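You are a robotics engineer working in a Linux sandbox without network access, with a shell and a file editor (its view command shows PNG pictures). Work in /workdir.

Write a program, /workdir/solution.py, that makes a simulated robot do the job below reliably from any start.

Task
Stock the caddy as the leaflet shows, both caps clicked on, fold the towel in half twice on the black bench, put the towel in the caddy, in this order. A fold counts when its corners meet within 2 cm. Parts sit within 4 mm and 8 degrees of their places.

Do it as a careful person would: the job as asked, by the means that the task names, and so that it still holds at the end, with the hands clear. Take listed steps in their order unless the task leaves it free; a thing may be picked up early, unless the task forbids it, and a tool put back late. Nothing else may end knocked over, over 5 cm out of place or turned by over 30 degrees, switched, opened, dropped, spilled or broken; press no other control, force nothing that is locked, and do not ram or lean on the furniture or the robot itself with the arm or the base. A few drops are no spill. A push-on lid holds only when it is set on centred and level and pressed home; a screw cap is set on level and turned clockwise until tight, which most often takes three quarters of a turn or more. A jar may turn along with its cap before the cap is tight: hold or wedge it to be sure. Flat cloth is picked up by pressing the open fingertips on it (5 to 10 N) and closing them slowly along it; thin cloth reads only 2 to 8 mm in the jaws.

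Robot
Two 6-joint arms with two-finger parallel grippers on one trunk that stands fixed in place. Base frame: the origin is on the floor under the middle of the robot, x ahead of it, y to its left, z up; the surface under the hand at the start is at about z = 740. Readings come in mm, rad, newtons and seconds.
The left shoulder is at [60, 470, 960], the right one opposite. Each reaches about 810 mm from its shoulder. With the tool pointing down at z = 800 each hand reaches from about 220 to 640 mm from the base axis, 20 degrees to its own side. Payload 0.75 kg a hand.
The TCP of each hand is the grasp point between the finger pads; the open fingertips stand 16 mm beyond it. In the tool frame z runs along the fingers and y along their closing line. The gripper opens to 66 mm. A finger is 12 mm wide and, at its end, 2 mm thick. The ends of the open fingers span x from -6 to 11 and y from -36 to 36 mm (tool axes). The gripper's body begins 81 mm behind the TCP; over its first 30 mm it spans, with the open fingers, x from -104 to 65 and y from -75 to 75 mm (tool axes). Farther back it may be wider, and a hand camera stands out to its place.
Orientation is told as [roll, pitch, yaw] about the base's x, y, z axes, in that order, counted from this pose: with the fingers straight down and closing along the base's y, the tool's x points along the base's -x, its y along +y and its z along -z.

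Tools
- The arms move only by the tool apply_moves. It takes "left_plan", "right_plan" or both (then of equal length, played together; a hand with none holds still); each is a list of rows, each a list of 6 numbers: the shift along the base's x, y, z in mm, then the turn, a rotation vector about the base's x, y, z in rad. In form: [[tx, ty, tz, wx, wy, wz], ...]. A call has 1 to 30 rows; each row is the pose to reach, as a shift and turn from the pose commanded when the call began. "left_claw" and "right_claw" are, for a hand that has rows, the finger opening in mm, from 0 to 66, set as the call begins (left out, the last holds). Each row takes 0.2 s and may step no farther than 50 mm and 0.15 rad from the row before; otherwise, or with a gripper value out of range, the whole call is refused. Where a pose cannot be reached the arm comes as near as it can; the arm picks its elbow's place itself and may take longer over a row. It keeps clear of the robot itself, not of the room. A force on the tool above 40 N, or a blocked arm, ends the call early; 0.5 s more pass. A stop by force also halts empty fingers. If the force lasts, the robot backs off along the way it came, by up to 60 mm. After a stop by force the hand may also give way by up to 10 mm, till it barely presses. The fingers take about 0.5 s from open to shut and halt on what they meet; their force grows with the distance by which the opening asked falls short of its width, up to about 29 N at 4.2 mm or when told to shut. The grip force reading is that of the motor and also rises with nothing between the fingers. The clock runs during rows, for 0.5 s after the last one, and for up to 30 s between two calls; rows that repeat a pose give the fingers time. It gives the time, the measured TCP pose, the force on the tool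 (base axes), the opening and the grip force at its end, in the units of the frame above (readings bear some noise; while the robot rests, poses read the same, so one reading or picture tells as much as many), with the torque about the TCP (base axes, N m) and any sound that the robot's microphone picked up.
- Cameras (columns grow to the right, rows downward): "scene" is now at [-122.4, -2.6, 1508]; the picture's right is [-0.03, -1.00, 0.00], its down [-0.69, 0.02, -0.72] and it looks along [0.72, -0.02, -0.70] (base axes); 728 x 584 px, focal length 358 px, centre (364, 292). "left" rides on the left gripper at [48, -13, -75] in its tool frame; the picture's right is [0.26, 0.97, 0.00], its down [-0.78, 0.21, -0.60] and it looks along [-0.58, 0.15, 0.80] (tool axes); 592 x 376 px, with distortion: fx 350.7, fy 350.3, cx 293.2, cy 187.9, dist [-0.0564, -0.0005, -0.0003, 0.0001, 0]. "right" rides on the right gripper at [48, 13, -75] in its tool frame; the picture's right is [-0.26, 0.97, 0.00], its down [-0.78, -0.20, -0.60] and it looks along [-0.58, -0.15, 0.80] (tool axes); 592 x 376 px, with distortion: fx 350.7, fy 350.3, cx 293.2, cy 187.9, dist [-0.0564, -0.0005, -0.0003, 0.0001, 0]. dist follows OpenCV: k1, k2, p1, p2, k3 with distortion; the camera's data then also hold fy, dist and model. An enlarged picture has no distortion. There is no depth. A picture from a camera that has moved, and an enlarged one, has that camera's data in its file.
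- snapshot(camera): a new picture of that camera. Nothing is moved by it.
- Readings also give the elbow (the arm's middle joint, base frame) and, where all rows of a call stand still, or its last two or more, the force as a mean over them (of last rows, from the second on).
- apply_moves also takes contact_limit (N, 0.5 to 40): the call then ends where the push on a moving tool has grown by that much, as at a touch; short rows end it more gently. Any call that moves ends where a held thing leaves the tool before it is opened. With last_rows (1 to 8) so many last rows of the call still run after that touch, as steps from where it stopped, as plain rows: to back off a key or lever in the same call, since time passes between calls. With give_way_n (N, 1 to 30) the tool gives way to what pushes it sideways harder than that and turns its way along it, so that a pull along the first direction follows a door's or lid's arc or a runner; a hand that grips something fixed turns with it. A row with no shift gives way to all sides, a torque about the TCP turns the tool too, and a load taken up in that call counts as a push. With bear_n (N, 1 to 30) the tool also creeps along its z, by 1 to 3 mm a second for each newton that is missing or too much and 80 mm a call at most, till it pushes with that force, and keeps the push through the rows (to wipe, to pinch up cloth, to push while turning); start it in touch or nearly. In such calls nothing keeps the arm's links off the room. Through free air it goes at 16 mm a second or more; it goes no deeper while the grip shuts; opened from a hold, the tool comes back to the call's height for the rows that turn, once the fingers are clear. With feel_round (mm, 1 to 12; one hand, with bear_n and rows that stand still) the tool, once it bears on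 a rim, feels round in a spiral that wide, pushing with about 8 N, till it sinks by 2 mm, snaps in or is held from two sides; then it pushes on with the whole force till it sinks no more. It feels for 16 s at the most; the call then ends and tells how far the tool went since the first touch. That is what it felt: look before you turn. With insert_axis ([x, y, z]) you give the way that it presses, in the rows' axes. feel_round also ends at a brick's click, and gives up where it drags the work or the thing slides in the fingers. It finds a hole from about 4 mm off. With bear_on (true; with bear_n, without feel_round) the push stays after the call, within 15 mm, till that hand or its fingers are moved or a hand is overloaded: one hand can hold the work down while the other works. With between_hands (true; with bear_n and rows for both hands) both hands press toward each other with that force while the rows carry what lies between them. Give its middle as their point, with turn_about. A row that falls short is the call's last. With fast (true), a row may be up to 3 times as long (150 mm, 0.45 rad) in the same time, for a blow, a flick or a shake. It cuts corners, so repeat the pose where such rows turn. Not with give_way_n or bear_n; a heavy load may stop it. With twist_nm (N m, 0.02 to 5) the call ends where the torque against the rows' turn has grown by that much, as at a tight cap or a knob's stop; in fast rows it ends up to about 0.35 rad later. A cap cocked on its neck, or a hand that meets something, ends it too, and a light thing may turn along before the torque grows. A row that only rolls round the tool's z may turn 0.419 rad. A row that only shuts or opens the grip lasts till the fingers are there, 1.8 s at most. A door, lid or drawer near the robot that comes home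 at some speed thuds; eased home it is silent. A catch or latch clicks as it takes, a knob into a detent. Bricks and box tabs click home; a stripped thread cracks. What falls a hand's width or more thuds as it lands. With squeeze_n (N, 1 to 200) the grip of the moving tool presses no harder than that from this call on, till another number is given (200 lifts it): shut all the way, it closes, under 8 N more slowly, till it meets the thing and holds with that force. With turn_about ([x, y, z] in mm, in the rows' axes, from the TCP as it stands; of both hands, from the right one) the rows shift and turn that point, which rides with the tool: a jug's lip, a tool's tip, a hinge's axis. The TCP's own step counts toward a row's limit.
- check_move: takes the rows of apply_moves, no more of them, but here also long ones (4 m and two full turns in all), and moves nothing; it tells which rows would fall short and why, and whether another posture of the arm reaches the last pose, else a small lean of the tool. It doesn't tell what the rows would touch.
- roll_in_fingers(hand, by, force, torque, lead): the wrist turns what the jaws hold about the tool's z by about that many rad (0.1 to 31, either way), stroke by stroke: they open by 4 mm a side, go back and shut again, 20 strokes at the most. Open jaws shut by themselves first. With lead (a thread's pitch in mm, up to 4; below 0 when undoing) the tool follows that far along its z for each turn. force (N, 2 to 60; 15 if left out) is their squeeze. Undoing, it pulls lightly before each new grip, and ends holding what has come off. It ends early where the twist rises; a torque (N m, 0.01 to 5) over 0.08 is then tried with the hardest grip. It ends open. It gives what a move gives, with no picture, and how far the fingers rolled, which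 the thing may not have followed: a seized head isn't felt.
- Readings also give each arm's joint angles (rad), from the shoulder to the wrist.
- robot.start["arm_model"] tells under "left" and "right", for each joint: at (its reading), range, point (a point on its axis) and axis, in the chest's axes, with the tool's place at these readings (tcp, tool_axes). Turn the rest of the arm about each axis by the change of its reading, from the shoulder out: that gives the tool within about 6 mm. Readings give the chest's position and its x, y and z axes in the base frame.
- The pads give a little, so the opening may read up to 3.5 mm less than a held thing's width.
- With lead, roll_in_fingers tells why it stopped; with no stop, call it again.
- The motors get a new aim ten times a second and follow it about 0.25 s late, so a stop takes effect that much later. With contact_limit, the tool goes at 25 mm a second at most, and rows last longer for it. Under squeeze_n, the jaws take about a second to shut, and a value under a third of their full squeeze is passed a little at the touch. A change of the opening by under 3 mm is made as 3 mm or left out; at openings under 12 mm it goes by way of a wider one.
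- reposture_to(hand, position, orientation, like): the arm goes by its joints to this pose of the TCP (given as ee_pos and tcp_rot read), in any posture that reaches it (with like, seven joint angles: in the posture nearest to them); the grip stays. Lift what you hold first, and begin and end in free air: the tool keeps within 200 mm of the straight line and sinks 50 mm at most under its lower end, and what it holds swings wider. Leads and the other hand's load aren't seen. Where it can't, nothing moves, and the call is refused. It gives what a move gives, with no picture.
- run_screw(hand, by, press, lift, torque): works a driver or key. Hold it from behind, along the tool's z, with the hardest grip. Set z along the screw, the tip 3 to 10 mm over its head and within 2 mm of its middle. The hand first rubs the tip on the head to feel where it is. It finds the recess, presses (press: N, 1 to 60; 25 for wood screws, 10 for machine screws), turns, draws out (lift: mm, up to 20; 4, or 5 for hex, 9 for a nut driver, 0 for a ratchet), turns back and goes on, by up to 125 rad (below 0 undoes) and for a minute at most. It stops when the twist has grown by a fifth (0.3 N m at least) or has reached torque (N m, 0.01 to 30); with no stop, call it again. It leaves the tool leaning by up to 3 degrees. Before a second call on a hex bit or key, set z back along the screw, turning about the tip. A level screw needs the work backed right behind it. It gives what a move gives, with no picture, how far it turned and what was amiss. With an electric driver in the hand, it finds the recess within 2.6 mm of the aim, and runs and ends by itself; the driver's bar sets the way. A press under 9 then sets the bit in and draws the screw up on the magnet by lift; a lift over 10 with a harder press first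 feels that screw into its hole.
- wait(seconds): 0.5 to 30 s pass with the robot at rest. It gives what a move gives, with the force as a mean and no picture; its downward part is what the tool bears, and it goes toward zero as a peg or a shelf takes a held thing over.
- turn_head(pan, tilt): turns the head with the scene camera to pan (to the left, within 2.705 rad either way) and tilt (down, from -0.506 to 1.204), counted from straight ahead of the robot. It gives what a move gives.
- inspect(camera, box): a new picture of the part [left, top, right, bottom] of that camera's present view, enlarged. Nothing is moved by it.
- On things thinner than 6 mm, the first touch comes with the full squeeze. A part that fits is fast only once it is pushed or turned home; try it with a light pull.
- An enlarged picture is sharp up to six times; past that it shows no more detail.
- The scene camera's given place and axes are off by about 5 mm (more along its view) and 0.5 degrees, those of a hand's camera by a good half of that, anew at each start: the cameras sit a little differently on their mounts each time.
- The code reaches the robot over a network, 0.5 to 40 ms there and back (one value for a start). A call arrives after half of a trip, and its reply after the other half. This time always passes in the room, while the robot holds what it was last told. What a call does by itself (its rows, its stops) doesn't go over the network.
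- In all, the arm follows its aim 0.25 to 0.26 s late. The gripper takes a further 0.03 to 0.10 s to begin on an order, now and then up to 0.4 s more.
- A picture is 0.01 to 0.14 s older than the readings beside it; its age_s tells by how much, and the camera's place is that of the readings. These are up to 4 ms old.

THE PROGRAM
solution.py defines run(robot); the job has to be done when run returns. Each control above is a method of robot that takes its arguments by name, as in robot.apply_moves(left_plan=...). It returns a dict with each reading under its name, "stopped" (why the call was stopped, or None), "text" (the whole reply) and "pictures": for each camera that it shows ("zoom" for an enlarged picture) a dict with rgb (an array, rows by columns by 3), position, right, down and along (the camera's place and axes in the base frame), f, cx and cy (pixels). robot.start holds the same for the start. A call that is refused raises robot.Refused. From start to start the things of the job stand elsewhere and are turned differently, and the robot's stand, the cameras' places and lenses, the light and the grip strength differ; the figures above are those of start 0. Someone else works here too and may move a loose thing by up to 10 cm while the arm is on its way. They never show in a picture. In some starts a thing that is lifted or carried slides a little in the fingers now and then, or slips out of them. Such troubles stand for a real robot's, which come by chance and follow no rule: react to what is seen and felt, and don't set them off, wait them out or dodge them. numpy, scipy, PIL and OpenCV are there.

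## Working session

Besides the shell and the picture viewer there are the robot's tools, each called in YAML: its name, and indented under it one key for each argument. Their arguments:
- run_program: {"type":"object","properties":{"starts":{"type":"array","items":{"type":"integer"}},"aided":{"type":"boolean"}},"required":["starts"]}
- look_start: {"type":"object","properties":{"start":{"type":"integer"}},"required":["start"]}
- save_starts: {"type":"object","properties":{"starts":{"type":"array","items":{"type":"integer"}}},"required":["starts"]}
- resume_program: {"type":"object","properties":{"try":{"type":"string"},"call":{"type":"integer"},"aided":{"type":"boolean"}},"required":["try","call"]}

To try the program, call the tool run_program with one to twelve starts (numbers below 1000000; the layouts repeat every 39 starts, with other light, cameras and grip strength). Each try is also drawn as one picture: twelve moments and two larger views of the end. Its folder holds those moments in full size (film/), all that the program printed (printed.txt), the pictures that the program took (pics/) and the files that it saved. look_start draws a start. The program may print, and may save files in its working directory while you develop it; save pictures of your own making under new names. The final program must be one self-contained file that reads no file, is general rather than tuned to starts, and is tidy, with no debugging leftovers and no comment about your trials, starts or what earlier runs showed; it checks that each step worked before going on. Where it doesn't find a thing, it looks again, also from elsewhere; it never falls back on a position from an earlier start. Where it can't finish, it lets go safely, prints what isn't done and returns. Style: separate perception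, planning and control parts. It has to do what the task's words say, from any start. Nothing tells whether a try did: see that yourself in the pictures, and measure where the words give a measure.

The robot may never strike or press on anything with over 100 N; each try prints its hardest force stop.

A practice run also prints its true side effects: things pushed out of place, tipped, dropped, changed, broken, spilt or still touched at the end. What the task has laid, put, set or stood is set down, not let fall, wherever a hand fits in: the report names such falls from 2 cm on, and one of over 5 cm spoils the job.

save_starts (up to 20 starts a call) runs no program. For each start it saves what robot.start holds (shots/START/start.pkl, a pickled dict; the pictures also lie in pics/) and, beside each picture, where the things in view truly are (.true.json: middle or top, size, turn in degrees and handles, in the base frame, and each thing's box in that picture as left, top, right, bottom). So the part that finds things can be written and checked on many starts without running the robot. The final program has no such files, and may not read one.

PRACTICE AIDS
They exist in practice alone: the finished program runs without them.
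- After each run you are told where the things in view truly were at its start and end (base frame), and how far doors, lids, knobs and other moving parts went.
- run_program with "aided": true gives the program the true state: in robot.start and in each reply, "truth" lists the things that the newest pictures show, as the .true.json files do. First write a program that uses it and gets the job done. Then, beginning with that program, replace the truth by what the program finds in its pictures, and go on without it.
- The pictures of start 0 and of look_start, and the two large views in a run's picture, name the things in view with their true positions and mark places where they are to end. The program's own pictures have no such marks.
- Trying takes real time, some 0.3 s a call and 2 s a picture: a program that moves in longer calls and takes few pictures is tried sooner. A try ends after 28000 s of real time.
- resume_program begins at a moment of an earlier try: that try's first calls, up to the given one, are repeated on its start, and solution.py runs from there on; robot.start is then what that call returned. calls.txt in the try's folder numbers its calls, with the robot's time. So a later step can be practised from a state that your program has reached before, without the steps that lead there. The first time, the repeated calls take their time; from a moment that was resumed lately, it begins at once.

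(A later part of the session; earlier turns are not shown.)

```bash
cd /workdir && cat src/q_parts.py
```

```text
DOWN = [0.0, 0.0, -1.0]
PARK = vec(340, 480, 1030)
PADS = vec(2, 0, 9)
HAND_SLACK = (0.04, 8, 6)


class Held:
    """A part in the jaws: its kind, its pose in the tool frame, and how much too high the arm read it."""

    def __init__(self, kind, pose, bias):
        self.kind, self.pose, self.bias = kind, pose, bias

    def tcp(self, foot, rotation):
        return foot - rotation @ self.pose.origin

    def upright(self, rotation):
        """These tool axes, tilted so that the part stands upright."""
        return turn_between(rotation @ self.pose.axes[:, 2], UP) @ rotation


class Hands:
    """Taking parts up and setting them down, guided by the hand cameras."""

    def __init__(self, rig, eyes):
        self.rig, self.eyes = rig, eyes

    def rise(self, arm, level):
        """Waypoints that lift the fingertips to a level, if they are below it."""
        position, rotation = arm.pose()
        short = level - (position + fingertip(rotation))[2]
        if short <= 0:
            return []
        position = position + short * UP
        slack = max(0.0, arm.chain.stretch(position, rotation) - 0.96) * arm.chain.length
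        return [(position - slack * along(arm.chain.outward(position)), rotation)]

    def park(self, *arms):
        paths = {arm: self.rise(arm, BENCH + 125) + [(PARK * [1, SIDES[arm.side], 1], TOOL_DOWN)] for arm in arms}
        for arm, path in paths.items():
            if norm(arm.pose()[0] - path[-1][0]) > 25:
                self.rig.travel({arm: path})
            self.rig.anchor(arm)

    def go_over(self, arm, position, rotation, level, **options):
        """Go to a pose from above, the fingertips at this level or higher on the way."""
        over = at_height(position, max(position[2], level - fingertip(rotation)[2]))
        self.rig.travel({arm: self.rise(arm, level) + [(over, rotation), (position, rotation)]}, **options)

    def choose(self, arm, grasps, foot):
        """The first grasp that the robot can take up without meeting itself."""
        for grasp in grasps[:12]:
            poses = [(grasp.tcp(foot, rise), grasp.rotation) for rise in (grasp.hover, 0)]
            if foot[0] > STAND_FRONT + 130 or self.rig.can_reach(arm, poses):
                return grasp
        raise Failure("there is no clear way to grip it")

    def look(self, arm, part):
        """The hand camera's view; for a part on the bare bench, without the towel, which may hide some of it."""
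        view = self.eyes.hand(arm)
        if part.on_bench:
            hide_towel(view)
        return view

    def sight(self, view, part, guess, spans):
        """The foot of a part near a guess, or None. A standing part's seeming tilt is the hand's, and is taken out."""
        sighting = fit_part(view, part.kind, Pose(guess, part.rest), spans, HAND_SLACK)
        dev_part("sight", None, sighting, guess)  # dev
        pivot = sighting.pose(part.kind.tips * UP) if part.fallen else view.tool(PADS)
        return sighting.aligned(part.rest[:, 2], pivot) if sighting.sure else None

    def find_below(self, arm, part, foot):
        """The foot of the part nearest to where it is expected."""
        view = self.look(arm, part)
        leeway = 3 + 18 * (1 - view.tool.axes[2, 2] ** 2)
        guesses = [foot] + [other.foot for other in find_parts(view, part.kind, lambda point: foot[2])]
        for guess in sorted(guesses, key=lambda guess: norm(guess - foot)):
            found = self.sight(view, part, guess, (24, 24, leeway + 1))
            if found is not None and norm(found - foot) < 130:
                return at_height(found, foot[2] + np.clip(found[2] - foot[2], -leeway, leeway))
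        raise Failure(f"the {part.kind.name} is not where it was")

    def reach_for(self, arm, part, plan, level):
        """Bring the open hand to rest just over a part, following it if it is moved."""
        kind, seen, foot = part.kind, part.foot, arm.offset(part.foot)
        for _ in range(5):
            planned = foot
            grasp = self.choose(arm, plan(seen, foot), foot)
            dev_log("grasp", arm.side, kind.name, seen, "yaw", grasp.yaw, "lean", grasp.lean, "shift", grasp.shift)  # dev
            self.go_over(arm, grasp.tcp(foot, grasp.hover), grasp.rotation, level, **{f"{arm.side}_claw": grasp.opening})
            foot = self.find_below(arm, part, foot)
            for _ in range(6):
                if norm(foot - planned) > 32 or grasp.stretch(arm.chain, foot) > FULL_STRETCH + 0.002:
                    break
                self.rig.travel({arm: [(grasp.tcp(foot, grasp.near), grasp.rotation)]}, 120)
                self.rig.settle({arm: (grasp.tcp(foot, grasp.near), grasp.rotation)}, 2.5, 2)
                before, foot = foot, self.find_below(arm, part, foot)
                if norm((foot - before)[:2]) < 3.5:
                    return grasp, foot
            if norm(foot - planned) > 32:
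                seen = seen + (foot - planned) * [1, 1, 0]
        raise Failure(f"the {kind.name} does not keep still")

    def grip(self, arm, part, plan, level):
        """Shut the fingers on a part; plan(foot as seen, foot as read) gives the grasps to choose from."""
        kind = part.kind
        grasp, foot = self.reach_for(arm, part, plan, level)
        for _ in range(3):
            self.rig.travel({arm: [(grasp.tcp(foot), grasp.rotation)]}, 80)
            self.rig.settle({arm: (grasp.tcp(foot), grasp.rotation)}, 2.0, 1)
            self.rig.relax(arm)
            foot = self.sight(self.look(arm, part), part, foot, (20, 20, 4))
            if foot is None or norm(grasp.tcp(foot) - arm.pose()[0]) > 14:
                raise Failure(f"the {kind.name} moved away from the fingers")
            miss = grasp.tcp(foot) - arm.pose()[0]
            dev_log("miss", miss)  # dev
            if norm(miss[:2]) < 3 and abs(miss[2]) < 2:
                break
        if abs(grasp.lean) < 0.35 and part.by_scene and not part.fallen:
            arm.offset.learn(part.foot, foot)
        self.rig.claw([arm], 0, squeeze_n=200)
        if not -9 < arm.opening - kind.width < 4:
            self.rig.claw([arm], grasp.opening)
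            raise Failure(f"the fingers did not close on the {kind.name}")
        in_hand = Pose(*arm.pose()).inverse() @ Pose(foot, part.rest)
        arm.held = Held(kind, in_hand.shifted([0, -in_hand(kind.tips * UP)[1], 0]), foot[2] - part.foot[2])
        return grasp

    def check_hold(self, arm, view):
        """See how the part now sits in the jaws."""
        held = arm.held
        if arm.opening < held.kind.width - 12:
            raise Failure(f"the {held.kind.name} slipped from the fingers")
        for pivot in (0.0, 0.3, -0.3, 0.6, -0.6):
            guess = view.tool @ held.pose.turned(turn([0, pivot, 0]), PADS)
            sighting = fit_part(view, held.kind, guess, (8, 2, 10), (0.06, 4, 4))
            dev_held(arm, view, sighting)  # dev
            if sighting.sure:
                held.pose = view.tool.inverse() @ sighting.pose
                break
        return view.tool @ held.pose

    def carry(self, arm, goal, rotation, obstacles):
        """Lift the held part and carry it, as low as may be, to over a goal."""
        held, tool = arm.held, Pose(*arm.pose())
        foot = tool(held.pose.origin)
        level = plan_carry(held.kind, (foot, tool), (goal, Pose(held.tcp(goal, rotation), rotation)), obstacles)
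        dev_log("carry at", level - BENCH)  # dev
        self.rig.travel({arm: [(held.tcp(at_height(foot, level), tool.axes), tool.axes),
                               (held.tcp(at_height(goal, level), rotation), rotation)]}, 180)

    def set_down(self, arm, spot, rotation):
        """Stand the held part on the spot below, without pressing on it, and let go; gives where it stands."""
        held = arm.held
        self.check_hold(arm, self.eyes.hand(arm))
        if (Pose(*arm.pose()) @ held.pose).tilt > 0.12:
            rotation = held.upright(rotation)
        level = spot[2] + held.bias + np.median([1.0] + arm.sinking)
        height = held.tcp(at_height(spot, level + held.kind.gap), rotation)[2]
        self.rig.sink(arm, max(height, level + 4 - fingertip(rotation)[2]), rotation)
        self.rig.relax(arm)
        dev_log("drop from", held.kind.name, dev_near(held.kind, spot), "over", round(arm.pose()[0][2] - held.tcp(at_height(spot, level + held.kind.gap), rotation)[2], 1), arm.sinking)  # dev
        return self.let_go(arm)

    def let_go(self, arm, skew=np.eye(3)):
        """Open the fingers, centre them about the part and draw them off it; gives where it stands."""
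        held, arm.held = arm.held, None
        kind = held.kind
        position, rotation = arm.pose()
        guess = Pose(position + skew @ rotation @ held.pose.origin)
        self.rig.claw([arm], min(66, kind.width + 16))
        view = self.eyes.hand(arm, skew)
        sighting = fit_part(view, kind, guess, (8, 8, 6), HAND_SLACK)
        dev_part("let go", arm, sighting, guess.origin)  # dev
        foot = sighting.foot if sighting.sure else guess.origin
        position = view.tool.origin + view.tool.axes[:, 1] * view.tool.inverse()(foot + kind.tips * UP)[1]
        back = rotation[:, 2] / rotation[2, 2] * 0.5 + UP * 0.5
        clear = foot[2] + kind.solid.height + 12 - (position + fingertip(rotation))[2]
        self.rig.travel({arm: [(position + 2 * UP, rotation), (position + max(clear, 15) * back, rotation)]}, 80)
        self.rig.anchor(arm)
        return foot if sighting.sure else None


class Stocker:
    """Fills the caddy's seats."""

    def __init__(self, rig, eyes, hands):
        self.rig, self.eyes, self.hands = rig, eyes, hands
        self.filled, self.tried, self.clicked = [], set(), set()
        self.caddy = self.towel = self.arm = self.helper = None
        self.parts, self.candidates, self.patches = [], {}, {}
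        self.skew = None
        self.caddy_read = self.caddy_then = None

    # ---- looking over the bench

    def bench_view(self):
        return self.eyes.scene(vec(STAND_FRONT, -600, BENCH), vec(860, 600, BENCH + 60))

    def find_caddy(self, view):
        """The caddy's pose as the scene camera sees it."""
        guesses = guess_caddy(view)
        if guesses:
            close = self.eyes.around(guesses[0](38 * along(0)), 190, 100)
            guesses += [self.caddy] * (self.caddy is not None)
            best = max((fit_caddy(close, self.filled, guess, THICK_PEG / 4, 24, (0.002, 0.06, 10, 0.1))
                        for guess in guesses), key=lambda sighting: sighting.quality, default=None)
            dev_caddy("scene caddy", best)  # dev
            if best and best.quality > 0.5:
                return best.pose
        raise Failure("the caddy is not to be seen")

    def ground(self, point):
        """The height that a part at this point stands on; None where no part can be."""
        x, y, _ = self.caddy.inverse()(point)
        if min(arm.chain.least_lean(point) for arm in self.rig.arms.values()) > 1.15 or point[0] < STAND_FRONT:
            return None
        if abs(x) < TRAY_HALF[0] and abs(y) < TRAY_HALF[1]:
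            return BENCH + TRAY_FLOOR
        if 0 < x < 200 and abs(y) < 108:
            return BENCH + RIM
        if x > 270 and abs(y) < 300:
            return None
        return self.towel.top if self.towel.depth(point) > 20 else BENCH

    def hide_filled(self, view, caddy):
        for seat in self.filled:
            hide_part(view, seat.kind, Pose(caddy(seat.foot)))

    def survey(self):
        """Find the caddy, the towel and the loose parts."""
        self.hands.park(*self.rig.arms.values())
        view = self.bench_view()
        self.towel, self.caddy = Towel(view), self.find_caddy(view)
        self.arm, self.helper = sorted(self.rig.arms.values(), key=lambda arm: norm(arm.chain.shoulder - self.caddy.origin))
        self.hide_filled(view, self.caddy)
        wanted = [seat.kind for seat in LEAFLET if seat not in self.filled]
        self.candidates = {kind: find_parts(view, kind, self.ground) for kind in set(wanted)}
        self.patches = {kind: patches(view, kind) for kind in set(wanted)}
        self.parts = [part for kind, found in self.candidates.items() for part in found[:wanted.count(kind)]]
        dev_log("survey", *[x for p in self.parts for x in (p.kind.name, p.foot, p.quality)])  # dev

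    def pick_out(self, kind):
        """The part of this kind to take next, seen from close; and that view."""
        likely = sorted((part for part in self.parts if part.kind is kind), key=lambda part: self.arm.chain.least_lean(part.foot))
        for rough in likely + [other for other in self.candidates[kind][:5] if other not in likely]:
            view = self.eyes.around(rough.foot, 85)
            part = fit_part(view, kind, rough.pose, (10, 10, 0), (0.01, 8, 0.1))
            dev_part("scene", None, part, rough.foot)  # dev
            if not part.sure and -30 < self.towel.depth(part.foot) < 25:
                bare = copy.deepcopy(view)
                hide_towel(bare)
                part = fit_part(bare, kind, rough.pose, (10, 10, 0), (0.01, 8, 0.1))
                dev_part("scene, bare", None, part, rough.foot)  # dev
            if part.share < 0.8:
                part = self.lying(view, kind, rough.pose(kind.solid.middle), max(part.quality + 0.15, 0.38)) or part
            if part.sure or part.quality > 0.35:
                self.parts = [other for other in self.parts if other is not rough]
                return part, view
        for middle in [middle for middle in self.patches[kind] if self.ground(middle) is not None][:5]:
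            view = self.eyes.around(at_height(middle, BENCH), 85)
            part = self.lying(view, kind, middle, 0.38)
            if part:
                self.parts = [other for other in self.parts if other.kind is not kind]
                return part, view
        part = self.search(kind)
        return part, self.eyes.around(part.foot, 85)

    def lying(self, view, kind, middle, quality):
        """A part that lies on its side near this point, or leans in the well, if it is seen that well."""
        level = self.ground(middle) or BENCH
        rests = [(np.pi / 2, level + kind.solid.radius)]
        if kind is BRUSH:
            rests.append((1.8, level + 20))
            rests += [(tilt, BENCH + 46) for tilt in (0.4, 0.6, 0.8) if norm(middle - self.caddy(WELL)) < 45]
        part = fit_fallen(view, kind, middle, rests)
        dev_fallen(part)  # dev
        return part if part.contrast > 0.6 and part.quality > quality else None

    def search(self, kind):
        """Look over the bench for a part with the hand cameras."""
        for arm in (self.helper, self.arm):
            for x, y in ((270, 420), (290, 190), (470, 420), (450, 170), (600, 330)):
                position = vec(x, y * SIDES[arm.side], BENCH + 230)
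                rotation = tool_axes(arm.chain.outward(position), max(0.0, arm.chain.least_lean(position)))
                self.hands.go_over(arm, position, rotation, BENCH + 200, **{f"{arm.side}_claw": 66.0})
< truncated lines 286-312 >
...hin reach

    def is_covered(self, part, view):
        """Whether the towel's edge lies on a part."""
        if not part.on_bench or part.kind.solid.height > 30 or self.towel.depth(part.foot) < -45:
            return False
        top = part.foot + edge_ring(part.kind.solid.height * UP, part.kind.solid.radius - 4, 36)[:, :3]
        return view.sample(towel_tint(view), view.project(top)[:, None]).sum() > 1.5

    def uncover(self, part, view):
        """Draw a part out from under the towel's edge."""
        arm = min(self.rig.arms.values(), key=lambda arm: arm.chain.least_lean(part.foot))
        edge = Towel(view, base=part.foot[2] + part.kind.solid.height)
        plan = self.planner(arm, part.kind, lambda lean: 0.0, edge, (0, -7, 7, -12, 12, -16, 16, -20, 20))
        obstacles, solid = self.obstacles(), part.kind.solid
        ways = [along(angle) for angle in np.radians(np.arange(0, 360, 15))]
        way = max(ways, key=lambda way: min(-self.towel.depth(part.foot + 55 * way) - solid.radius,
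                                            obstacles.clearance(part_points(part.kind, part.foot + 55 * way))))
        free = min(ways, key=lambda way: edge.depth(part.foot + solid.radius * way))
        grasp, foot = self.hands.reach_for(arm, part, plan, BENCH + 76)
        over = foot + (7 if solid.core else 10) * free + (solid.height + 10) * UP - fingertip(grasp.rotation)
        down = over - (20 if solid.core else 14) * UP
        self.rig.travel({arm: [(over + 8 * UP, grasp.rotation)]}, 60, **{f"{arm.side}_claw": 0.0})
        self.rig.settle({arm: (over, grasp.rotation)})
        self.rig.travel({arm: [(down, grasp.rotation), (down + (55 + solid.core / 2) * way, grasp.rotation)]}, 40)
        self.hands.park(arm)

    def pass_on(self, part):
        """The far hand stands the part on the towel, where the other one can take it."""
        arm = self.helper
        onward = Relay(arm, self.arm, self.towel, self.obstacles()).cost
        grasp = self.hands.grip(arm, part, self.planner(arm, part.kind, onward, self.towel), BENCH + 76)
        relay = Relay(arm, self.arm, self.towel, self.obstacles())
        spot = relay.spot(grasp.lean)
        goal = at_height(arm.offset(spot), spot[2])
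        rotation = tool_axes(arm.chain.outward(goal), grasp.lean)
        dev_log("relay", goal, "lean", grasp.lean)  # dev
        self.hands.carry(arm, goal, rotation, self.obstacles())
        expected = goal[2] + arm.held.bias
        stood = self.hands.set_down(arm, goal, rotation)
        self.hands.park(arm)
        if stood is None:
            return
        arm.sinking.append(stood[2] - expected)
        if abs(grasp.lean) < 0.35:
            seen = fit_part(self.eyes.around(spot, 85), part.kind, Pose(spot), (24, 24, 0), (0.01, 8, 0.1))
            dev_part("scene", None, seen, spot)  # dev
            if seen.sure:
                arm.offset.learn(seen.foot, stood)

    def stand_up(self, part):
        """Take a fallen part across its axis, turn it upright and stand it on the towel."""
        kind, obstacles, options = part.kind, self.obstacles(), []
        for arm in self.rig.arms.values():
            relay = Relay(arm, self.arm, self.towel, obstacles)
            places = plan_standing(arm, kind, relay.handy(), obstacles)
            for end in [part] + [part.reversed()] * bool(kind.solid.core):
                grasps = plan_side_grasps(arm.chain, kind, end.pose, obstacles, places)
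                options += [(grasp.cost, arm, end, places) for grasp in grasps[:1]]
        if not options:
            raise Failure(f"the fallen {kind.name} is out of reach")
        _, arm, part, places = min(options, key=lambda option: option[0])

        def plan(seen, foot):
            return plan_side_grasps(arm.chain, kind, Pose(foot, part.rest), self.obstacles().shift(foot - seen), places)

        spot, rotation = places[self.hands.grip(arm, part, plan, BENCH + 125).lean]
        goal = at_height(arm.offset(spot), spot[2])
        dev_log("stand at", goal, rotation[:, 2])  # dev
        self.rig.travel({arm: [(arm.pose()[0] + 25 * UP, arm.pose()[1])]}, 100)
        self.hands.carry(arm, goal, rotation, obstacles)
        self.hands.set_down(arm, goal, rotation)
        self.hands.park(arm)

    # ---- putting a part on its seat

    def inspect(self):
        """Look at the caddy with the empty hand, to learn how that hand is turned and where it reads the caddy."""
        arm = self.arm
        guess = self.caddy_by_arm()
        for back, height in ((70, 148), (45, 175), (100, 165)):
            position = guess(at_height(THICK_PEG - [back, 0, 0], height))
            rotation = tool_axes(arm.chain.outward(position), max(0.1, arm.chain.least_lean(position)))
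            self.hands.go_over(arm, position, rotation, BENCH + 125, **{f"{arm.side}_claw": 66.0})
            view = self.eyes.hand(arm)
            sighting = refit_caddy(view, self.filled, guess)
            dev_caddy("hand caddy", sighting, guess)  # dev
            if sighting.share > 0.72:
                break
        else:
            raise Failure("the hand camera does not make out the caddy")
        self.skew = turn(heading(self.caddy.axes[:, 0]) * UP) @ sighting.pose.axes.T
        self.caddy_read, self.caddy_then = sighting.pose.turned(self.skew, view.tool.origin), self.caddy
        arm.offset.learn(self.caddy.origin, self.caddy_read.origin)
        dev_log("skew", np.degrees(turn_of(self.skew)), "caddy", self.caddy_read.origin)  # dev
        self.hands.park(arm)

    def track_caddy(self):
        """Follow the caddy with the scene camera, past the hand."""
        view = self.eyes.around(self.caddy(38 * along(0)), 230, 100)
        for span in (12, 110):
            sighting = fit_caddy(view, self.filled, self.caddy, THICK_PEG / 4, span, (0.002, 0.05, 10, 0.1))
            dev_caddy("track", sighting)  # dev
            if sighting.share > 0.52 and sighting.contrast > 0.75:
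                self.caddy = sighting.pose
                return
        self.caddy = self.find_caddy(self.bench_view())

    def caddy_by_arm(self):
        """The caddy's pose in the stocking arm's readings."""
        if self.caddy_read is None:
            return Pose(self.arm.offset(self.caddy.origin), self.caddy.axes)
        shift = self.caddy(THICK_PEG) - self.caddy_then(THICK_PEG)
        swing = wrap(heading(self.caddy.axes[:, 0]) - heading(self.caddy_then.axes[:, 0]))
        if norm(shift[:2]) < 2 and abs(swing) < 0.015:
            return self.caddy_read
        return self.caddy_read.turned(turn(swing * UP), self.caddy_read(THICK_PEG)).shifted(shift * [1, 1, 0])

    def aim_at(self, seat, caddy, height, rotation):
        """The pose, as the arm reads it, that holds the part upright at this height over its seat."""
        rotation = self.arm.held.upright(rotation)
        return self.arm.held.tcp(caddy(at_height(seat.aim, height)), rotation), self.skew.T @ rotation

    def rise_over(self, seat, caddy, rotation):
        """Lift the held part straight up, till it is clear of its seat."""
        position, axes = self.arm.pose()
        height = self.aim_at(seat, caddy, seat.top + 16, rotation)[0][2]
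        self.rig.travel({self.arm: [(at_height(position, height), axes)]}, 60)
        self.rig.anchor(self.arm)

    def caddy_below(self, view, seat, guess):
        """The caddy's pose in the hand camera's view. Where little of it shows, it may only be found near its known place."""
        known, pivot = self.caddy_by_arm(), at_height(seat.foot, seat.top)
        for start, span in ((guess, 8), (known, 0)):
            sighting = fit_caddy(view, self.filled, start, pivot, span, (0.004, 0.02, 4, 1.5))
            dev_caddy("above", sighting, known)  # dev
            near = norm((sighting.pose(pivot) - known(pivot))[:2]) < 5
            if sighting.share > 0.53 and (near or sighting.share * sighting.seen > 85):
                return sighting.pose
        self.track_caddy()
        return self.caddy_by_arm()

    def line_up(self, seat, rotation):
        """Bring the held part over its seat by the hand camera; gives the caddy's pose."""
        arm, caddy = self.arm, self.caddy_by_arm()
        for attempt in range(4):
            target = self.aim_at(seat, caddy, seat.top + 7, rotation)
            self.rig.travel({arm: [target]}, 100)
            self.rig.settle({arm: target}, 1.0, 3)
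            view = self.eyes.hand(arm, self.skew)
            part = self.hands.check_hold(arm, view)
            hide_part(view, seat.kind, part)
            dev_dump("lu", view=view, filled=self.filled, seat=seat, caddy=caddy, prior=self.caddy_by_arm(), part=part)  # dev
            caddy = self.caddy_below(view, seat, caddy)
            miss = caddy.inverse()(part.origin) - seat.aim
            dev_log("line up miss", miss, "tilt", np.degrees(part.tilt)); dev_true(seat)  # dev
            if norm(miss[:2]) > 12:
                self.rise_over(seat, caddy, rotation)
            elif norm(miss[:2]) < 1.3 and part.tilt < 0.04:
                break
        return caddy

    def held_pose(self):
        return self.hands.check_hold(self.arm, self.eyes.hand(self.arm, self.skew))

    def lower(self, seat, caddy, rotation):
        """Slide the part down onto its seat, feeling for the way where it catches; tells whether it got there."""
        arm = self.arm
        for height in sorted({max(seat.foot[2] - 1, seat.top - depth) for depth in (9, 17, 99)}, reverse=True):
            position, axes = self.aim_at(seat, caddy, height, rotation)
            if position[2] > arm.pose()[0][2]:
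                continue
            self.rig.move(arm, position, axes, speed=50)
            lag = arm.pose()[0] - position
            dev_log("lower", height, "lag", lag)  # dev
            if lag[2] > 5.5:
                before = arm.pose()[0]
                self.rig.stay([arm], 4, bear_n=8, insert_axis=DOWN, feel_round=5)
                if before[2] - arm.pose()[0][2] < 1.5 or self.held_pose().tilt > 0.12:
                    return False
                caddy = caddy.shifted((arm.pose()[0] - position) * [1, 1, 0])
        part = self.held_pose()
        dev_log("lowered", caddy.inverse()(part.origin) - seat.foot, part.tilt)  # dev
        return part.tilt < 0.12 and caddy.inverse()(part.origin)[2] < seat.foot[2] + 9

    def click_on(self, seat, caddy, rotation):
        """Set a cap on its stud and press it home; tells whether it clicked."""
        position, axes = self.aim_at(seat, caddy, seat.top, rotation)
        said = self.rig.move(self.arm, position, axes, speed=40)["text"]
        for force, width in ((16, 5), (24, 4)):
            if "snap" not in said:
                said = self.rig.stay([self.arm], 4, bear_n=force, insert_axis=DOWN, feel_round=width)["text"]
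                went = self.arm.pose()[0] - position
                if went[2] > -4 or norm(went[:2]) > 5:
                    break
        if "snap" in said:
            self.clicked.add(seat)
        return seat in self.clicked

    def press_home(self, seat):
        """Press a cap that lies on its stud with the shut fingers."""
        arm = self.arm
        top = self.caddy_by_arm()(seat.foot + CAP.solid.height * UP)
        rotation = tool_axes(arm.chain.outward(top), max(0.0, arm.chain.least_lean(top + 30 * UP)))
        over = top - fingertip(rotation) + 10 * UP
        self.hands.go_over(arm, over, rotation, BENCH + 135, **{f"{arm.side}_claw": 0.0})
        self.rig.settle({arm: (over, rotation)})
        self.rig.stay([arm], 12, bear_n=22, insert_axis=DOWN)
        self.hands.park(arm)

    def put_in(self, seat, part):
        arm = self.arm
        clear = seat.top + max(16.0, 0.8 * seat.kind.slide)
        place = self.caddy(at_height(seat.foot, clear))
        least = max(arm.chain.least_lean(place), arm.chain.least_lean(self.caddy(seat.foot) + 15 * UP)) + 0.06
        plan = self.planner(arm, seat.kind, lambda lean: 0.0 if lean >= least else np.inf, self.towel)
        grasp = self.hands.grip(arm, part, plan, BENCH + (76 if part.foot[1] * SIDES[arm.side] < 150 else 125))
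        rotation = tool_axes(arm.chain.outward(place), grasp.lean)
        before = self.caddy_by_arm()(at_height(seat.foot - [85, 0, 0], RIM))
        self.hands.carry(arm, before, rotation, self.obstacles())
        self.hands.check_hold(arm, self.eyes.hand(arm))
        self.track_caddy()
        before = self.caddy_by_arm()(at_height(seat.foot - [70, 0, 0], clear))
        self.rig.travel({arm: [(arm.held.tcp(before, rotation), rotation),
                               self.aim_at(seat, self.caddy_by_arm(), clear, rotation)]}, 150)
        self.tried.add(seat)
        for _ in range(4):
            if (self.click_on if seat.kind is CAP else self.lower)(seat, self.line_up(seat, rotation), rotation):
                break
            self.rise_over(seat, self.caddy_by_arm(), rotation)
            self.track_caddy()
        else:
            raise Failure(f"the {seat.kind.name} does not go on")
        self.hands.let_go(arm, self.skew)
        dev_true(seat)  # dev

    def is_seated(self, seat):
        foot = self.caddy(seat.foot)
        sighting = fit_part(self.eyes.around(foot, 70, 80), seat.kind, Pose(foot), (2, 2, 10), (0.03, 1.5, 4))
        miss = sighting.foot - foot
        dev_log("seated", seat.kind.name[:3], miss, np.degrees(sighting.pose.tilt), sighting.share, sighting.contrast)  # dev
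        return sighting.quality > 0.2 and norm(miss[:2]) < 6 and abs(miss[2]) < 6

    def put_aside(self, arm):
        """Stand a part that is still held where it can be taken again."""
        if arm.held is None or arm.opening < arm.held.kind.width - 12:
            arm.held = None
            return
        lean = float(np.arccos(-arm.pose()[1][2, 2]))
        spot = Relay(arm, self.arm, self.towel, self.obstacles()).spot(lean)
        self.caddy_read = None
        goal = at_height(arm.offset(spot), spot[2])
        rotation = tool_axes(arm.chain.outward(goal), lean)
        self.hands.carry(arm, goal, rotation, self.obstacles())
        self.hands.set_down(arm, goal, rotation)

    def advance(self, seat):
        """One step toward filling a seat."""
        self.survey()
        if self.caddy_read is None:
            self.inspect()
        if seat in self.tried and self.is_seated(seat):
            if seat.kind is CAP and seat not in self.clicked:
                self.press_home(seat)
                self.clicked.add(seat)
            else:
                self.filled.append(seat)
            return
        self.clicked.discard(seat)
        part, view = self.pick_out(seat.kind)
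        if part.fallen:
            self.stand_up(part)
        elif self.is_covered(part, view):
            self.uncover(part, view)
        elif self.arm.chain.least_lean(part.foot + 10 * UP) > 0.55:
            self.pass_on(part)
        else:
            self.put_in(seat, part)
```

```bash
cd /workdir && cat src/e_things.py src/s_job.py src/x_k.py; cat dev/sx.py dev/r2.sh
```

```text
BENCH = 740.0
TOWEL_LENGTH, TOWEL_WIDTH, TOWEL_THICKNESS = 402.0, 297.0, 6.0
STAND_SHADOW = 232.0


class Kind:
    """A kind of part: its shape and colour, its width in the jaws, the fingertips' height on it,
    and the gap to leave under it when it is let go; slide is how far it can slide in the jaws."""

    def __init__(self, name, solid, tint, width, tips, gap):
        self.name, self.solid, self.tint = name, solid, tint
        self.width, self.tips, self.gap = width, tips, gap
        self.slide = solid.height - tips

    def likeness(self, view):
        if self.tint:
            return view.tint(*self.tint)
        return 2.2 * np.log(view.rgb.min(2) + 5)

    def mask(self, view):
        if self.tint:
            return view.tint(*self.tint) > 0.5
        return (view.saturation < 0.2) & (view.value > max(110.0, 1.5 * np.percentile(view.value, 30)))


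TAPE = Solid([rounded(26.5, 0, 19, 0, 0)], core=17.8)
BRUSH = Kind("brush", Solid([rounded(15.9, 38.2, 56, 5, 5), rounded(22, 16.4, 30.4, 0.3, 4.8)]), (20, 40, 0.28), 31, 36, 4)
RED_TAPE = Kind("red tape", TAPE, (-20, 22, 0.3), 53, 6, 6)
BLUE_TAPE = Kind("blue tape", TAPE, (205, 250, 0.3), 53, 6, 6)
BAG_ROLL = Kind("bag roll", Solid([rounded(15.7, 0, 60, 0, 0)], core=7.9), (64, 152, 0.22), 31, 32, 4)
CAP = Kind("cap", Solid([rounded(19, 0, 16.2, 0, 3.6)]), None, 37, 5.5, 8)


class Sighting:
    """A fitted pose, with how well the picture bears it out."""

    def __init__(self, kind, pose, contrast, agreeing, seen):
        self.kind, self.pose, self.contrast, self.seen = kind, pose, contrast, seen
        self.by_scene = True
        self.share = agreeing / max(seen, 1)
        self.quality = self.share * min(contrast, 1.0)
        self.sure = seen > 20 and (self.share > 0.6 and contrast > 0.45 or self.share > 0.72 and contrast > 0.15)

    @property
    def foot(self):
        return self.pose.origin

    @property
    def fallen(self):
        return self.pose.tilt > 0.3

    @property
    def rest(self):
        """The axes with which the part rests."""
        return self.pose.axes if self.fallen else np.eye(3)

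    def aligned(self, axis, pivot):
        """The foot that the part would have if it were turned about a pivot to point along an axis."""
        return self.pose.turned(turn_between(self.pose.axes[:, 2], axis), pivot).origin

    def reversed(self):
        """The same sighting, the part's top taken for its foot."""
        other = copy.copy(self)
        other.pose = self.pose @ Pose(self.kind.solid.height * UP, turn([np.pi, 0, 0]))
        return other

    @property
    def on_bench(self):
        return self.foot[2] < BENCH + 3


def fit_part(view, kind, guess, spans, slack):
    """Look for a part around a guess; slack is for its tilt, its place and its height."""
    solid, likeness, (tilt, aside, height) = kind.solid, kind.likeness(view), slack

    def searched(pose, within):
        return search_pose(view, solid.edges(pose.inverse()(view.eye)), pose, within, 2.0, likeness)[0]

    def fitted(rough):
        widths = np.geomspace(max(5.0, 3.2 * view.scale(rough(solid.middle))), 3, 5).tolist() + [3]
        pose, agreeing, seen = fit_pose(view, solid.edges, rough, solid.middle, widths,
                                        [tilt] * 3 + [aside, aside, height], likeness)
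        contrast = contrasts(view, solid.edges(pose.inverse()(view.eye)), pose, np.zeros((1, 3)), likeness, 1.5)[0]
        return Sighting(kind, pose, float(contrast), agreeing, seen)

    def merit(sighting):
        return sighting.sure, sighting.share + 0.15 * sighting.contrast

    best = max(fitted(guess), fitted(searched(guess, spans)), key=merit)
    if best.share < 0.85 and tilt > 0.03:
        middle = best.pose(solid.middle)
        tilted = [Pose(middle - axes @ solid.middle, axes)
                  for axes in (turn(0.1 * along(angle)) @ guess.axes for angle in np.arange(6) * np.pi / 3)]
        others = [fitted(searched(pose, (8, 8, 6))) for pose in tilted]
        best = max([best] + [other for other in others if other.share > best.share + 0.08], key=merit)
    return best


def fit_fallen(view, kind, middle, rests):
    """Look for a part that has fallen over near a point; each rest is a tilt and its middle's height then."""
    solid, likeness, tried = kind.solid, kind.likeness(view), []
    for tilt, height in rests:
        centre = view.at_level(view.project(middle), height)
        for angle in np.radians(np.arange(0, 360, 8)):
            axes = turn(tilt * np.cross(UP, along(angle)))
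            guess = Pose(centre - axes @ solid.middle, axes)
            tried.append(search_pose(view, solid.edges(guess.inverse()(view.eye)), guess, (20, 20, 0), 2.0, likeness))
    tried.sort(key=lambda found: -found[1])
    return max((fit_part(view, kind, pose, (2, 2, 0), (0.03, 6, 0.5)) for pose, _ in tried[:8]),
               key=lambda sighting: sighting.quality)


def hide_part(view, kind, pose):
    for hull in kind.solid.hulls(pose.inverse()(view.eye)):
        pixels = np.int32(view.project(pose(hull)))
        cv2.fillPoly(view.hidden, [pixels], 1.0)
        cv2.polylines(view.hidden, [pixels], True, 1.0, 11)


def patches(view, kind):
    """Middles of the patches that have about this kind's colour and size."""
    size = 2 * kind.solid.radius * max(kind.solid.height, kind.solid.radius)
    mask = cv2.morphologyEx(np.uint8(kind.mask(view) & (view.hidden == 0)), cv2.MORPH_OPEN, np.ones((3, 3), np.uint8))
    _, _, stats, centres = cv2.connectedComponentsWithStats(mask)
    middles = view.at_level(centres[1:] + 0.5, BENCH + 0.6 * kind.solid.height)
    return [middle for middle, area in zip(middles, stats[1:, cv2.CC_STAT_AREA])
            if 0.12 * size < area / view.scale(middle) ** 2 < 4 * size]


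def find_parts(view, kind, ground):
    """Standing parts of one kind, the best seen first; ground(point) is the height there, or None."""
    solid, found = kind.solid, []
    for middle in patches(view, kind):
        level = ground(middle)
        if level is not None:
            guess = Pose(at_height(view.at_level(view.project(middle), level + 0.6 * solid.height), level))
            sighting = fit_part(view, kind, guess, (26, 26, 0), (0.01, 8, 0.3))
            if sighting.share > 0.4 and sighting.contrast > 0.25:
                found.append(sighting)
    found.sort(key=lambda sighting: -sighting.quality)
    return [a for i, a in enumerate(found) if all(norm(a.foot - b.foot) > 2 * solid.radius - 8 for b in found[:i])]


def largest_outline(mask):
    """The pixels round a mask's largest patch, or None."""
    mask = cv2.morphologyEx(np.uint8(mask), cv2.MORPH_OPEN, np.ones((3, 3), np.uint8))
    contours = cv2.findContours(mask, cv2.RETR_EXTERNAL, cv2.CHAIN_APPROX_NONE)[0]
    best = max(contours, key=cv2.contourArea, default=None)
    return None if best is None or cv2.contourArea(best) < 400 else best[:, 0] + 0.5


def enclosing_box(points):
    """Middle, lengthwise direction, length and width of the smallest level box round these points."""
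    a, b, c, _ = np.c_[cv2.boxPoints(cv2.minAreaRect(np.float32(points[:, :2]))), np.zeros(4)]
    short, long = sorted([b - a, c - b], key=norm)
    return at_height((a + c) / 2, BENCH), unit(long), norm(long), norm(short)


# The caddy's frame has its origin on the bench under the middle of the tray, and x toward the pegs.
RIM, TRAY_FLOOR = 30.0, 4.0
TRAY_HALF = vec(117, 100)
WELL, THICK_PEG, THIN_PEG = vec(162.4, 72, RIM), vec(162.4, -4, RIM), vec(162.4, -74.6, RIM)
STUD = Solid([[(3.6, 0), (3.6, 7), (2.6, 8)]])
PEGS = [(Solid([[(15, 0), (15, 38.5), (13.5, 40)]]), THICK_PEG), (STUD, at_height(THICK_PEG, 70)),
        (Solid([[(5.7, 0), (5.7, 60.5), (4.7, 61.5)]]), THIN_PEG), (STUD, at_height(THIN_PEG, 91.5))]
RIM_LINES = [((-125, -105.9), (116, -105.9)), ((125, -108), (200.5, -108)), ((200.5, -108), (200.5, 108)),
             ((200.5, 108), (125, 108)), ((116, 105.9), (-125, 105.9)), ((-125, 105.9), (-125, -105.9)),
             ((122.1, -100), (122.1, 100))]
RIM_EDGES = np.vstack([edge_line((*a, RIM), (*b, RIM), 3.5)[1:-1] for a, b in RIM_LINES] + [edge_ring(WELL, 23.5, 40)])


class Seat:
    """A part's place in the caddy; top is the height of the rim or stud that it goes over.

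    The hand aims short of the place by so much, since its camera, looking ahead, underrates the way.
    """

    def __init__(self, name, kind, place, height, top, short=0.0):
        self.name, self.kind, self.foot, self.top = name, kind, at_height(place, height), top
        self.aim = self.foot - [short, 0, 0]


LEAFLET = [Seat("the brush in the well", BRUSH, WELL, 12, RIM),
           Seat("the red tape on the thick peg", RED_TAPE, THICK_PEG, 30, 78),
           Seat("the blue tape on the thick peg", BLUE_TAPE, THICK_PEG, 49, 78),
           Seat("the bag roll on the thin peg", BAG_ROLL, THIN_PEG, 30, 99.5, 1.5),
           Seat("a cap on the thin peg", CAP, THIN_PEG, 91.5, 99.5, 2.3),
           Seat("a cap on the thick peg", CAP, THICK_PEG, 70, 78, 0.7)]


def caddy_edges(eye, filled):
    """The edges of the caddy and of the parts on its filled seats, as far as they are seen from the eye."""
    solids = PEGS + [(seat.kind.solid, seat.foot) for seat in filled]
    runs = [RIM_EDGES] + [solid.edges(eye - foot)[::3 if solid is STUD else 1] + np.r_[foot, 0, 0, 0]
                          for solid, foot in solids]
    owners = np.repeat(np.arange(-1, len(solids)), [len(run) for run in runs])
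    edges = np.vstack(runs)
    hidden = np.zeros(len(edges), bool)
    for i, (solid, foot) in enumerate(solids):
        under = (edges[:, 2] < foot[2] + solid.height - 0.5) & (owners != i)
        hidden[under] |= solid.covers(edges[under, :3] - foot, eye - foot, solid.hulls(eye - foot))
    return edges[~hidden]


def fit_caddy(view, filled, guess, pivot, span, slack):
    """Look for the caddy within span of a guess; slack is for its tilt, its turn, its place and its height."""
    edges = caddy_edges(guess.inverse()(view.eye), filled)
    edges = edges[view.shows(view.project(guess(edges[:, :3])), -60)]
    if len(edges) < 20:
        return Sighting(None, guess, 0.0, 0, 0)
    rough, contrast = search_pose(view, edges[::2], guess, (span, span, 0), 2.0, view.tones / 0.7)
    width = max(6.0, 4 * view.scale(guess(pivot)))
    tilt, yaw, aside, height = slack
    likeness = np.max([caddy_tint(view)] + [np.float32(2) * seat.kind.mask(view) for seat in filled], axis=0)
    pose, agreeing, seen = fit_pose(view, lambda eye: caddy_edges(eye, filled), rough, pivot,
                                    np.geomspace(width, 3, 6).tolist() + [2.5],
                                    [tilt, tilt, yaw, aside, aside, height], likeness)
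    return Sighting(None, pose, contrast, agreeing, seen)


def refit_caddy(view, filled, guess):
    """Find the caddy in a view whose camera may be turned by some degrees."""
    slack = (0.06, 0.06, 12, 8)
    poses = [fit_caddy(view, filled, guess.turned(turn(yaw * UP), view.eye), THICK_PEG, 36, slack).pose
             for yaw in np.linspace(-0.12, 0.12, 9)]
    return max((fit_caddy(view, filled, pose, THICK_PEG, 4, slack) for pose in poses), key=lambda found: found.share)


def caddy_tint(view):
    return view.tint(165, 203, 0.25)


def guess_caddy(view):
    """The caddy's rough pose, both ways round: where a box of its size covers most of its colour."""
    cells = np.stack(np.meshgrid(np.arange(100, 950, 6.0), np.arange(-700, 700, 6.0), BENCH + 0.7 * RIM), -1)[:, :, 0]
    pixels = view.project(cells)
    plan = view.sample(caddy_tint(view), pixels) * view.shows(pixels).astype(np.float32)
    x, y = np.meshgrid(*[np.arange(-216, 217, 6.0)] * 2)
    found = []
    for yaw in np.radians(np.arange(-90, 90, 3)):
        outside = np.maximum(np.abs(x * np.cos(yaw) + y * np.sin(yaw)) - 165, np.abs(y * np.cos(yaw) - x * np.sin(yaw)) - 110)
        box = np.float32((outside < 0) - 1.0 * ((outside > 6) & (outside < 24)))
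        scores = cv2.filter2D(plan, -1, box / (outside < 0).sum(), borderType=cv2.BORDER_CONSTANT)
        found.append((scores.max(), yaw, scores.argmax()))
    score, yaw, cell = max(found)
    middle = at_height(cells.reshape(-1, 3)[cell], BENCH)
    return [Pose(middle - 38 * along(way), turn(way * UP)) for way in (yaw, yaw + np.pi) if score > 0.2]


def towel_tint(view):
    return np.maximum(view.tint(39, 60, 0.45), view.tint(44, 66, 0.28, 190))


def hide_towel(view):
    view.hidden[cv2.dilate(np.uint8(towel_tint(view) > 0.5), np.ones((9, 9), np.uint8)) > 0] = 1.0


class Towel:
    """The outline of the towel, lying so many layers thick."""

    def __init__(self, view, layers=1, base=BENCH):
        pixels = largest_outline(towel_tint(view) > 0.5)
        if pixels is None:
            raise Failure("the towel is not to be seen")
        self.top = base + layers * TOWEL_THICKNESS
        outline = view.at_level(pixels, self.top)
        outward = np.cross(np.roll(outline, -6, 0) - np.roll(outline, 6, 0), UP)
        outward *= np.sign(((outline - outline.mean(0)) * outward).sum())
        facing = ((view.eye - outline) * outward).sum(1) > 0
        outline[facing] = view.at_level(pixels[facing], base + 1.5)
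        self.outline = outline * [1, 1, 0] + self.top * UP
        self.sighted = in_plain_sight(view, pixels)
        self.polygon = np.float32(self.outline[:, :2])
        self.area = cv2.contourArea(self.polygon)
        middle, lengthwise, self.length, self.width = enclosing_box(self.outline)
        self.middle = at_height(middle, self.top)
        self.left = max([lengthwise, -lengthwise, np.cross(UP, lengthwise), np.cross(lengthwise, UP)], key=lambda v: v[1])
        self.ahead = np.cross(self.left, UP)

    def corner(self, ahead, left):
        """The corner that lies farthest that way; each sign is 1 or -1."""
        return self.outline[np.argmax(self.outline @ (ahead * self.ahead + left * self.left))]

    def midway(self, a, b):
        """The point halfway along a short edge, from its near corner to its far one, and its direction there.

        Where the robot's stand hides the near corner, the way is measured from the far one.
        """
        first, last = (int(np.linalg.norm(self.outline - corner, axis=1).argmin()) for corner in (a, b))
        ring, count = np.roll(self.outline, -first, 0), (last - first) % len(self.outline)
        run = ring[:count + 1] if count < len(ring) / 2 else np.roll(ring, -1, 0)[count - 1:][::-1]
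        run = run[np.linspace(0, len(run) - 1, 9).astype(int)]
        marks = np.r_[0, np.cumsum(np.linalg.norm(np.diff(run, axis=0), axis=1))]
        whole = TOWEL_WIDTH if a[0] < STAND_SHADOW else marks[-1]
        before, middle, after = (vec(*(np.interp(share * whole, marks + whole - marks[-1], column) for column in run.T))
                                 for share in (0.25, 0.5, 0.75))
        return middle, unit(after - before)

    def depth(self, point):
        """How far inside the outline a point lies; below 0 outside."""
        return cv2.pointPolygonTest(self.polygon, (float(point[0]), float(point[1])), True)

    def edge(self, point, way, half_width=10.0, span=40.0):
        """Where the line that runs this way through a point near the edge crosses it."""
        offsets = self.outline - point
        near = self.sighted & (np.abs(offsets @ np.cross(UP, way)) < half_width) & (np.abs(offsets @ way) < span)
        if near.sum() < 4:
            raise Failure("the towel's edge is not where it should be")
        return at_height(point + np.median(offsets[near] @ way) * way, self.top)




class Job:
    """The whole task; each step is checked, and tried again where it went wrong."""

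    def __init__(self, robot):
        self.troubles = (Failure, robot.Refused)
        self.rig = Rig(robot)
        self.eyes = Eyes(self.rig)
        self.hands = Hands(self.rig, self.eyes)
        self.stocker = Stocker(self.rig, self.eyes, self.hands)
        self.folder = Folder(self.rig, self.eyes, self.hands, self.stocker)

    def prepare(self):
        """Find the things, and show each hand camera its fingers against the bright towel."""
        for arm in self.rig.arms.values():
            self.rig.anchor(arm)
        self.stocker.survey()
        towel, caddy = self.stocker.towel, self.stocker.caddy
        bare = [spot for spot in towel.middle + grid(300, 400, 0, step=10.0)
                if -120 < towel.depth(spot) < -25 and spot[0] > towel.middle[0] - 100 and caddy.inverse()(spot)[1] > 135]
        for arm in self.rig.arms.values():
            position = towel.middle + 90 * SIDES[arm.side] * towel.left - 60 * towel.ahead + 130 * UP
            lean = max(0.0, arm.chain.least_lean(position) + 0.1)
            self.rig.travel({arm: [(position, tool_axes(arm.chain.outward(position) / 2, lean))]})
            self.eyes.calibrate(arm, bare)
            self.hands.park(arm)
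        self.folder.known = True

    def free_hands(self):
        """Set down whatever is held, and take the hands out of the way."""
        for arm in self.rig.arms.values():
            for step in (self.stocker.put_aside, self.folder.drop, self.hands.park):
                try:
                    step(arm)
                except self.troubles as trouble:
                    dev_log("RES FREE", str(trouble)[:70])  # dev
                    print(f"While freeing the {arm.side} hand: {trouble}")

    def keep_at(self, step, is_done, setbacks):
        """Repeat a step till its work is seen to be done; tells whether it is."""
        for _ in range(setbacks + 5):
            try:
                step()
            except self.troubles as trouble:
                print(f"Setback: {trouble}")
                dev_log("RES FAIL", self.rig.calls, str(trouble)[:70]); dev_bench(self.rig)  # dev
                self.free_hands()
                setbacks -= 1
            if is_done() or setbacks < 0:
                break
        return is_done()

    def do(self):
        """Work through the task in its order; gives what is left undone."""
        stocker, folder = self.stocker, self.folder
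        steps = [("finding the things", self.prepare, lambda: folder.known, 2)]
        steps += [(seat.name, lambda seat=seat: stocker.advance(seat), lambda seat=seat: seat in stocker.filled, 5) for seat in LEAFLET]
        steps += [("the towel's first fold", folder.advance, lambda: folder.folds >= 1, 3),
                  ("the towel's second fold", folder.advance, lambda: folder.folds >= 2, 3),
                  ("the towel in the caddy", folder.advance, lambda: folder.stowed, 3)]
        while steps and self.keep_at(*steps[0][1:]):
            dev_step(steps[0][0], self)  # dev
            steps.pop(0)
        self.free_hands()
        return [step[0] for step in steps]


def run(robot):
    dev_variant()  # dev
    undone = Job(robot).do()
    dev_log("RES undone", len(undone))  # dev
    print("Not done: " + "; ".join(undone) + "." if undone else "The caddy is stocked and the folded towel lies in it.")
CL=[0]
def clear2(rig):
    L=rig.left; k=0
    rig.call('snapshot',camera='scene')
    for t in sorted([t for t in TRUTH if 'size' in t and 'centre' in t and t['name'] in NAMES.values()],key=lambda t:-t['size'][2]):
        c=np.array(t['centre'])
        if 270<c[0]<570 and c[1]<435:
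            r=tool_axes(0); g=at_height(c,740+max(22,t['size'][2]-15)); h=vec(345+60*CL[0],515-0*CL[0],g[2]+1); k+=1; CL[0]+=1
            rig.follow({L:[(g+90*UP,r),(g,r)]},left_claw=66,speed=240); rig.claw([L],0,2)
            rig.follow({L:[(g+75*UP,r),(h+75*UP,r),(h,r)]},speed=240); rig.claw([L],66,1); rig.move(L,h+80*UP,speed=240)
    return k
def run(robot):
    dev_variant()
    END_PINCH.least=STACK_PINCH.least=1.5
    job=Job(robot); rig,st,fo=job.rig,job.stocker,job.folder
    for a in rig.arms.values(): rig.anchor(a)
    for _ in range(4):
        if not clear2(rig): break
    job.prepare(); t=fo.see()[0]; C=dev_corners(); d=at_height(C.mean(0)-np.mean([t.corner(a,b) for a in(1,-1) for b in(1,-1)],0),0)
    for a in rig.arms.values(): a.offset.learn(t.middle,t.middle+d)
    T=truth('caddy','top')
    if T: st.arm.offset.learn(st.caddy.origin,at_height(T[0]['top'],740))
    steps=[("the towel's first fold", fo.advance, lambda: fo.folds >= 1, 1),("the towel's second fold", fo.advance, lambda: fo.folds >= 2, 1),("the towel in the caddy", fo.advance, lambda: fo.stowed, 1)][:P.get('n',3)]
    while steps and job.keep_at(*steps[0][1:]):
        dev_step(steps[0][0], job); steps.pop(0)
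import sys,glob,re,ast,numpy as np
f=lambda a:' '.join(f'{int(x):3d}' for x in np.ravel(a)); R={}
rows=[]
for n in sys.argv[1:]:
  for r in glob.glob(f'/workdir/runs/{n}_*'):
    L=open(r+'/log.txt').read().split('\n'); v=[L[i+1][4:] for i,l in enumerate(L) if l.startswith('VARIANT')][0].split(']')[0]
    W=[l for l in L if l.startswith('RES W')]; S=[l for l in L if l.startswith('STEP')]
    if not W or not S: print(r,v,[l for l in L if 'FAIL' in l]); continue
    o=[np.array(ast.literal_eval(W[0].split(' ',3)[3]))]+[np.array(ast.literal_eval(re.search(r'\d+ (\[.*?\])',l)[1])).reshape(3,2) for l in S]
    C=np.vstack([o[-1],[0,0]]); sp=max(np.linalg.norm(a-b) for a in C for b in C)
    rows.append(f"{v:14s}{r.split('start')[1]:>4s} W {f(o[0][:,1])} | "+' | '.join(f((b-a)[:,1]) for a,b in zip(o,o[1:-1]))+f" || {f((o[-1]-o[0])[:,1])} x {f((o[-1]-o[0])[:,0])} sp {sp:.0f} op {S[0].split()[-1]} at {S[-1].split('] [')[1].split(']')[0].replace('.0','')} {'FAIL' if any('FAIL' in l for l in L) else ''}")
    R.setdefault(v,[]).append(np.r_[(o[-1]-o[0]).T.ravel(),sp])
print('\n'.join(sorted(rows)))
for v,a in sorted(R.items()): print(v,len(a),'mean',np.mean(a,0).round(1),'sd',np.std(a,0).round(1))
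#!/bin/bash
cd /workdir; for r in runs/$1_*; do echo -n "$(basename $r | sed 's/.*start//'): "; grep -h "^RES" $r/log.txt | grep -v "stocked\|undone 0\|RES is\|^RES $\|RES sh\|RES op\|RES W" | sed 's/RES //; s/ sl .*//' | tr '\n' '|' | sed 's/\.0\b//g; s/, /,/g; s/a move was cut short (stopped in row//g'; echo; done
```

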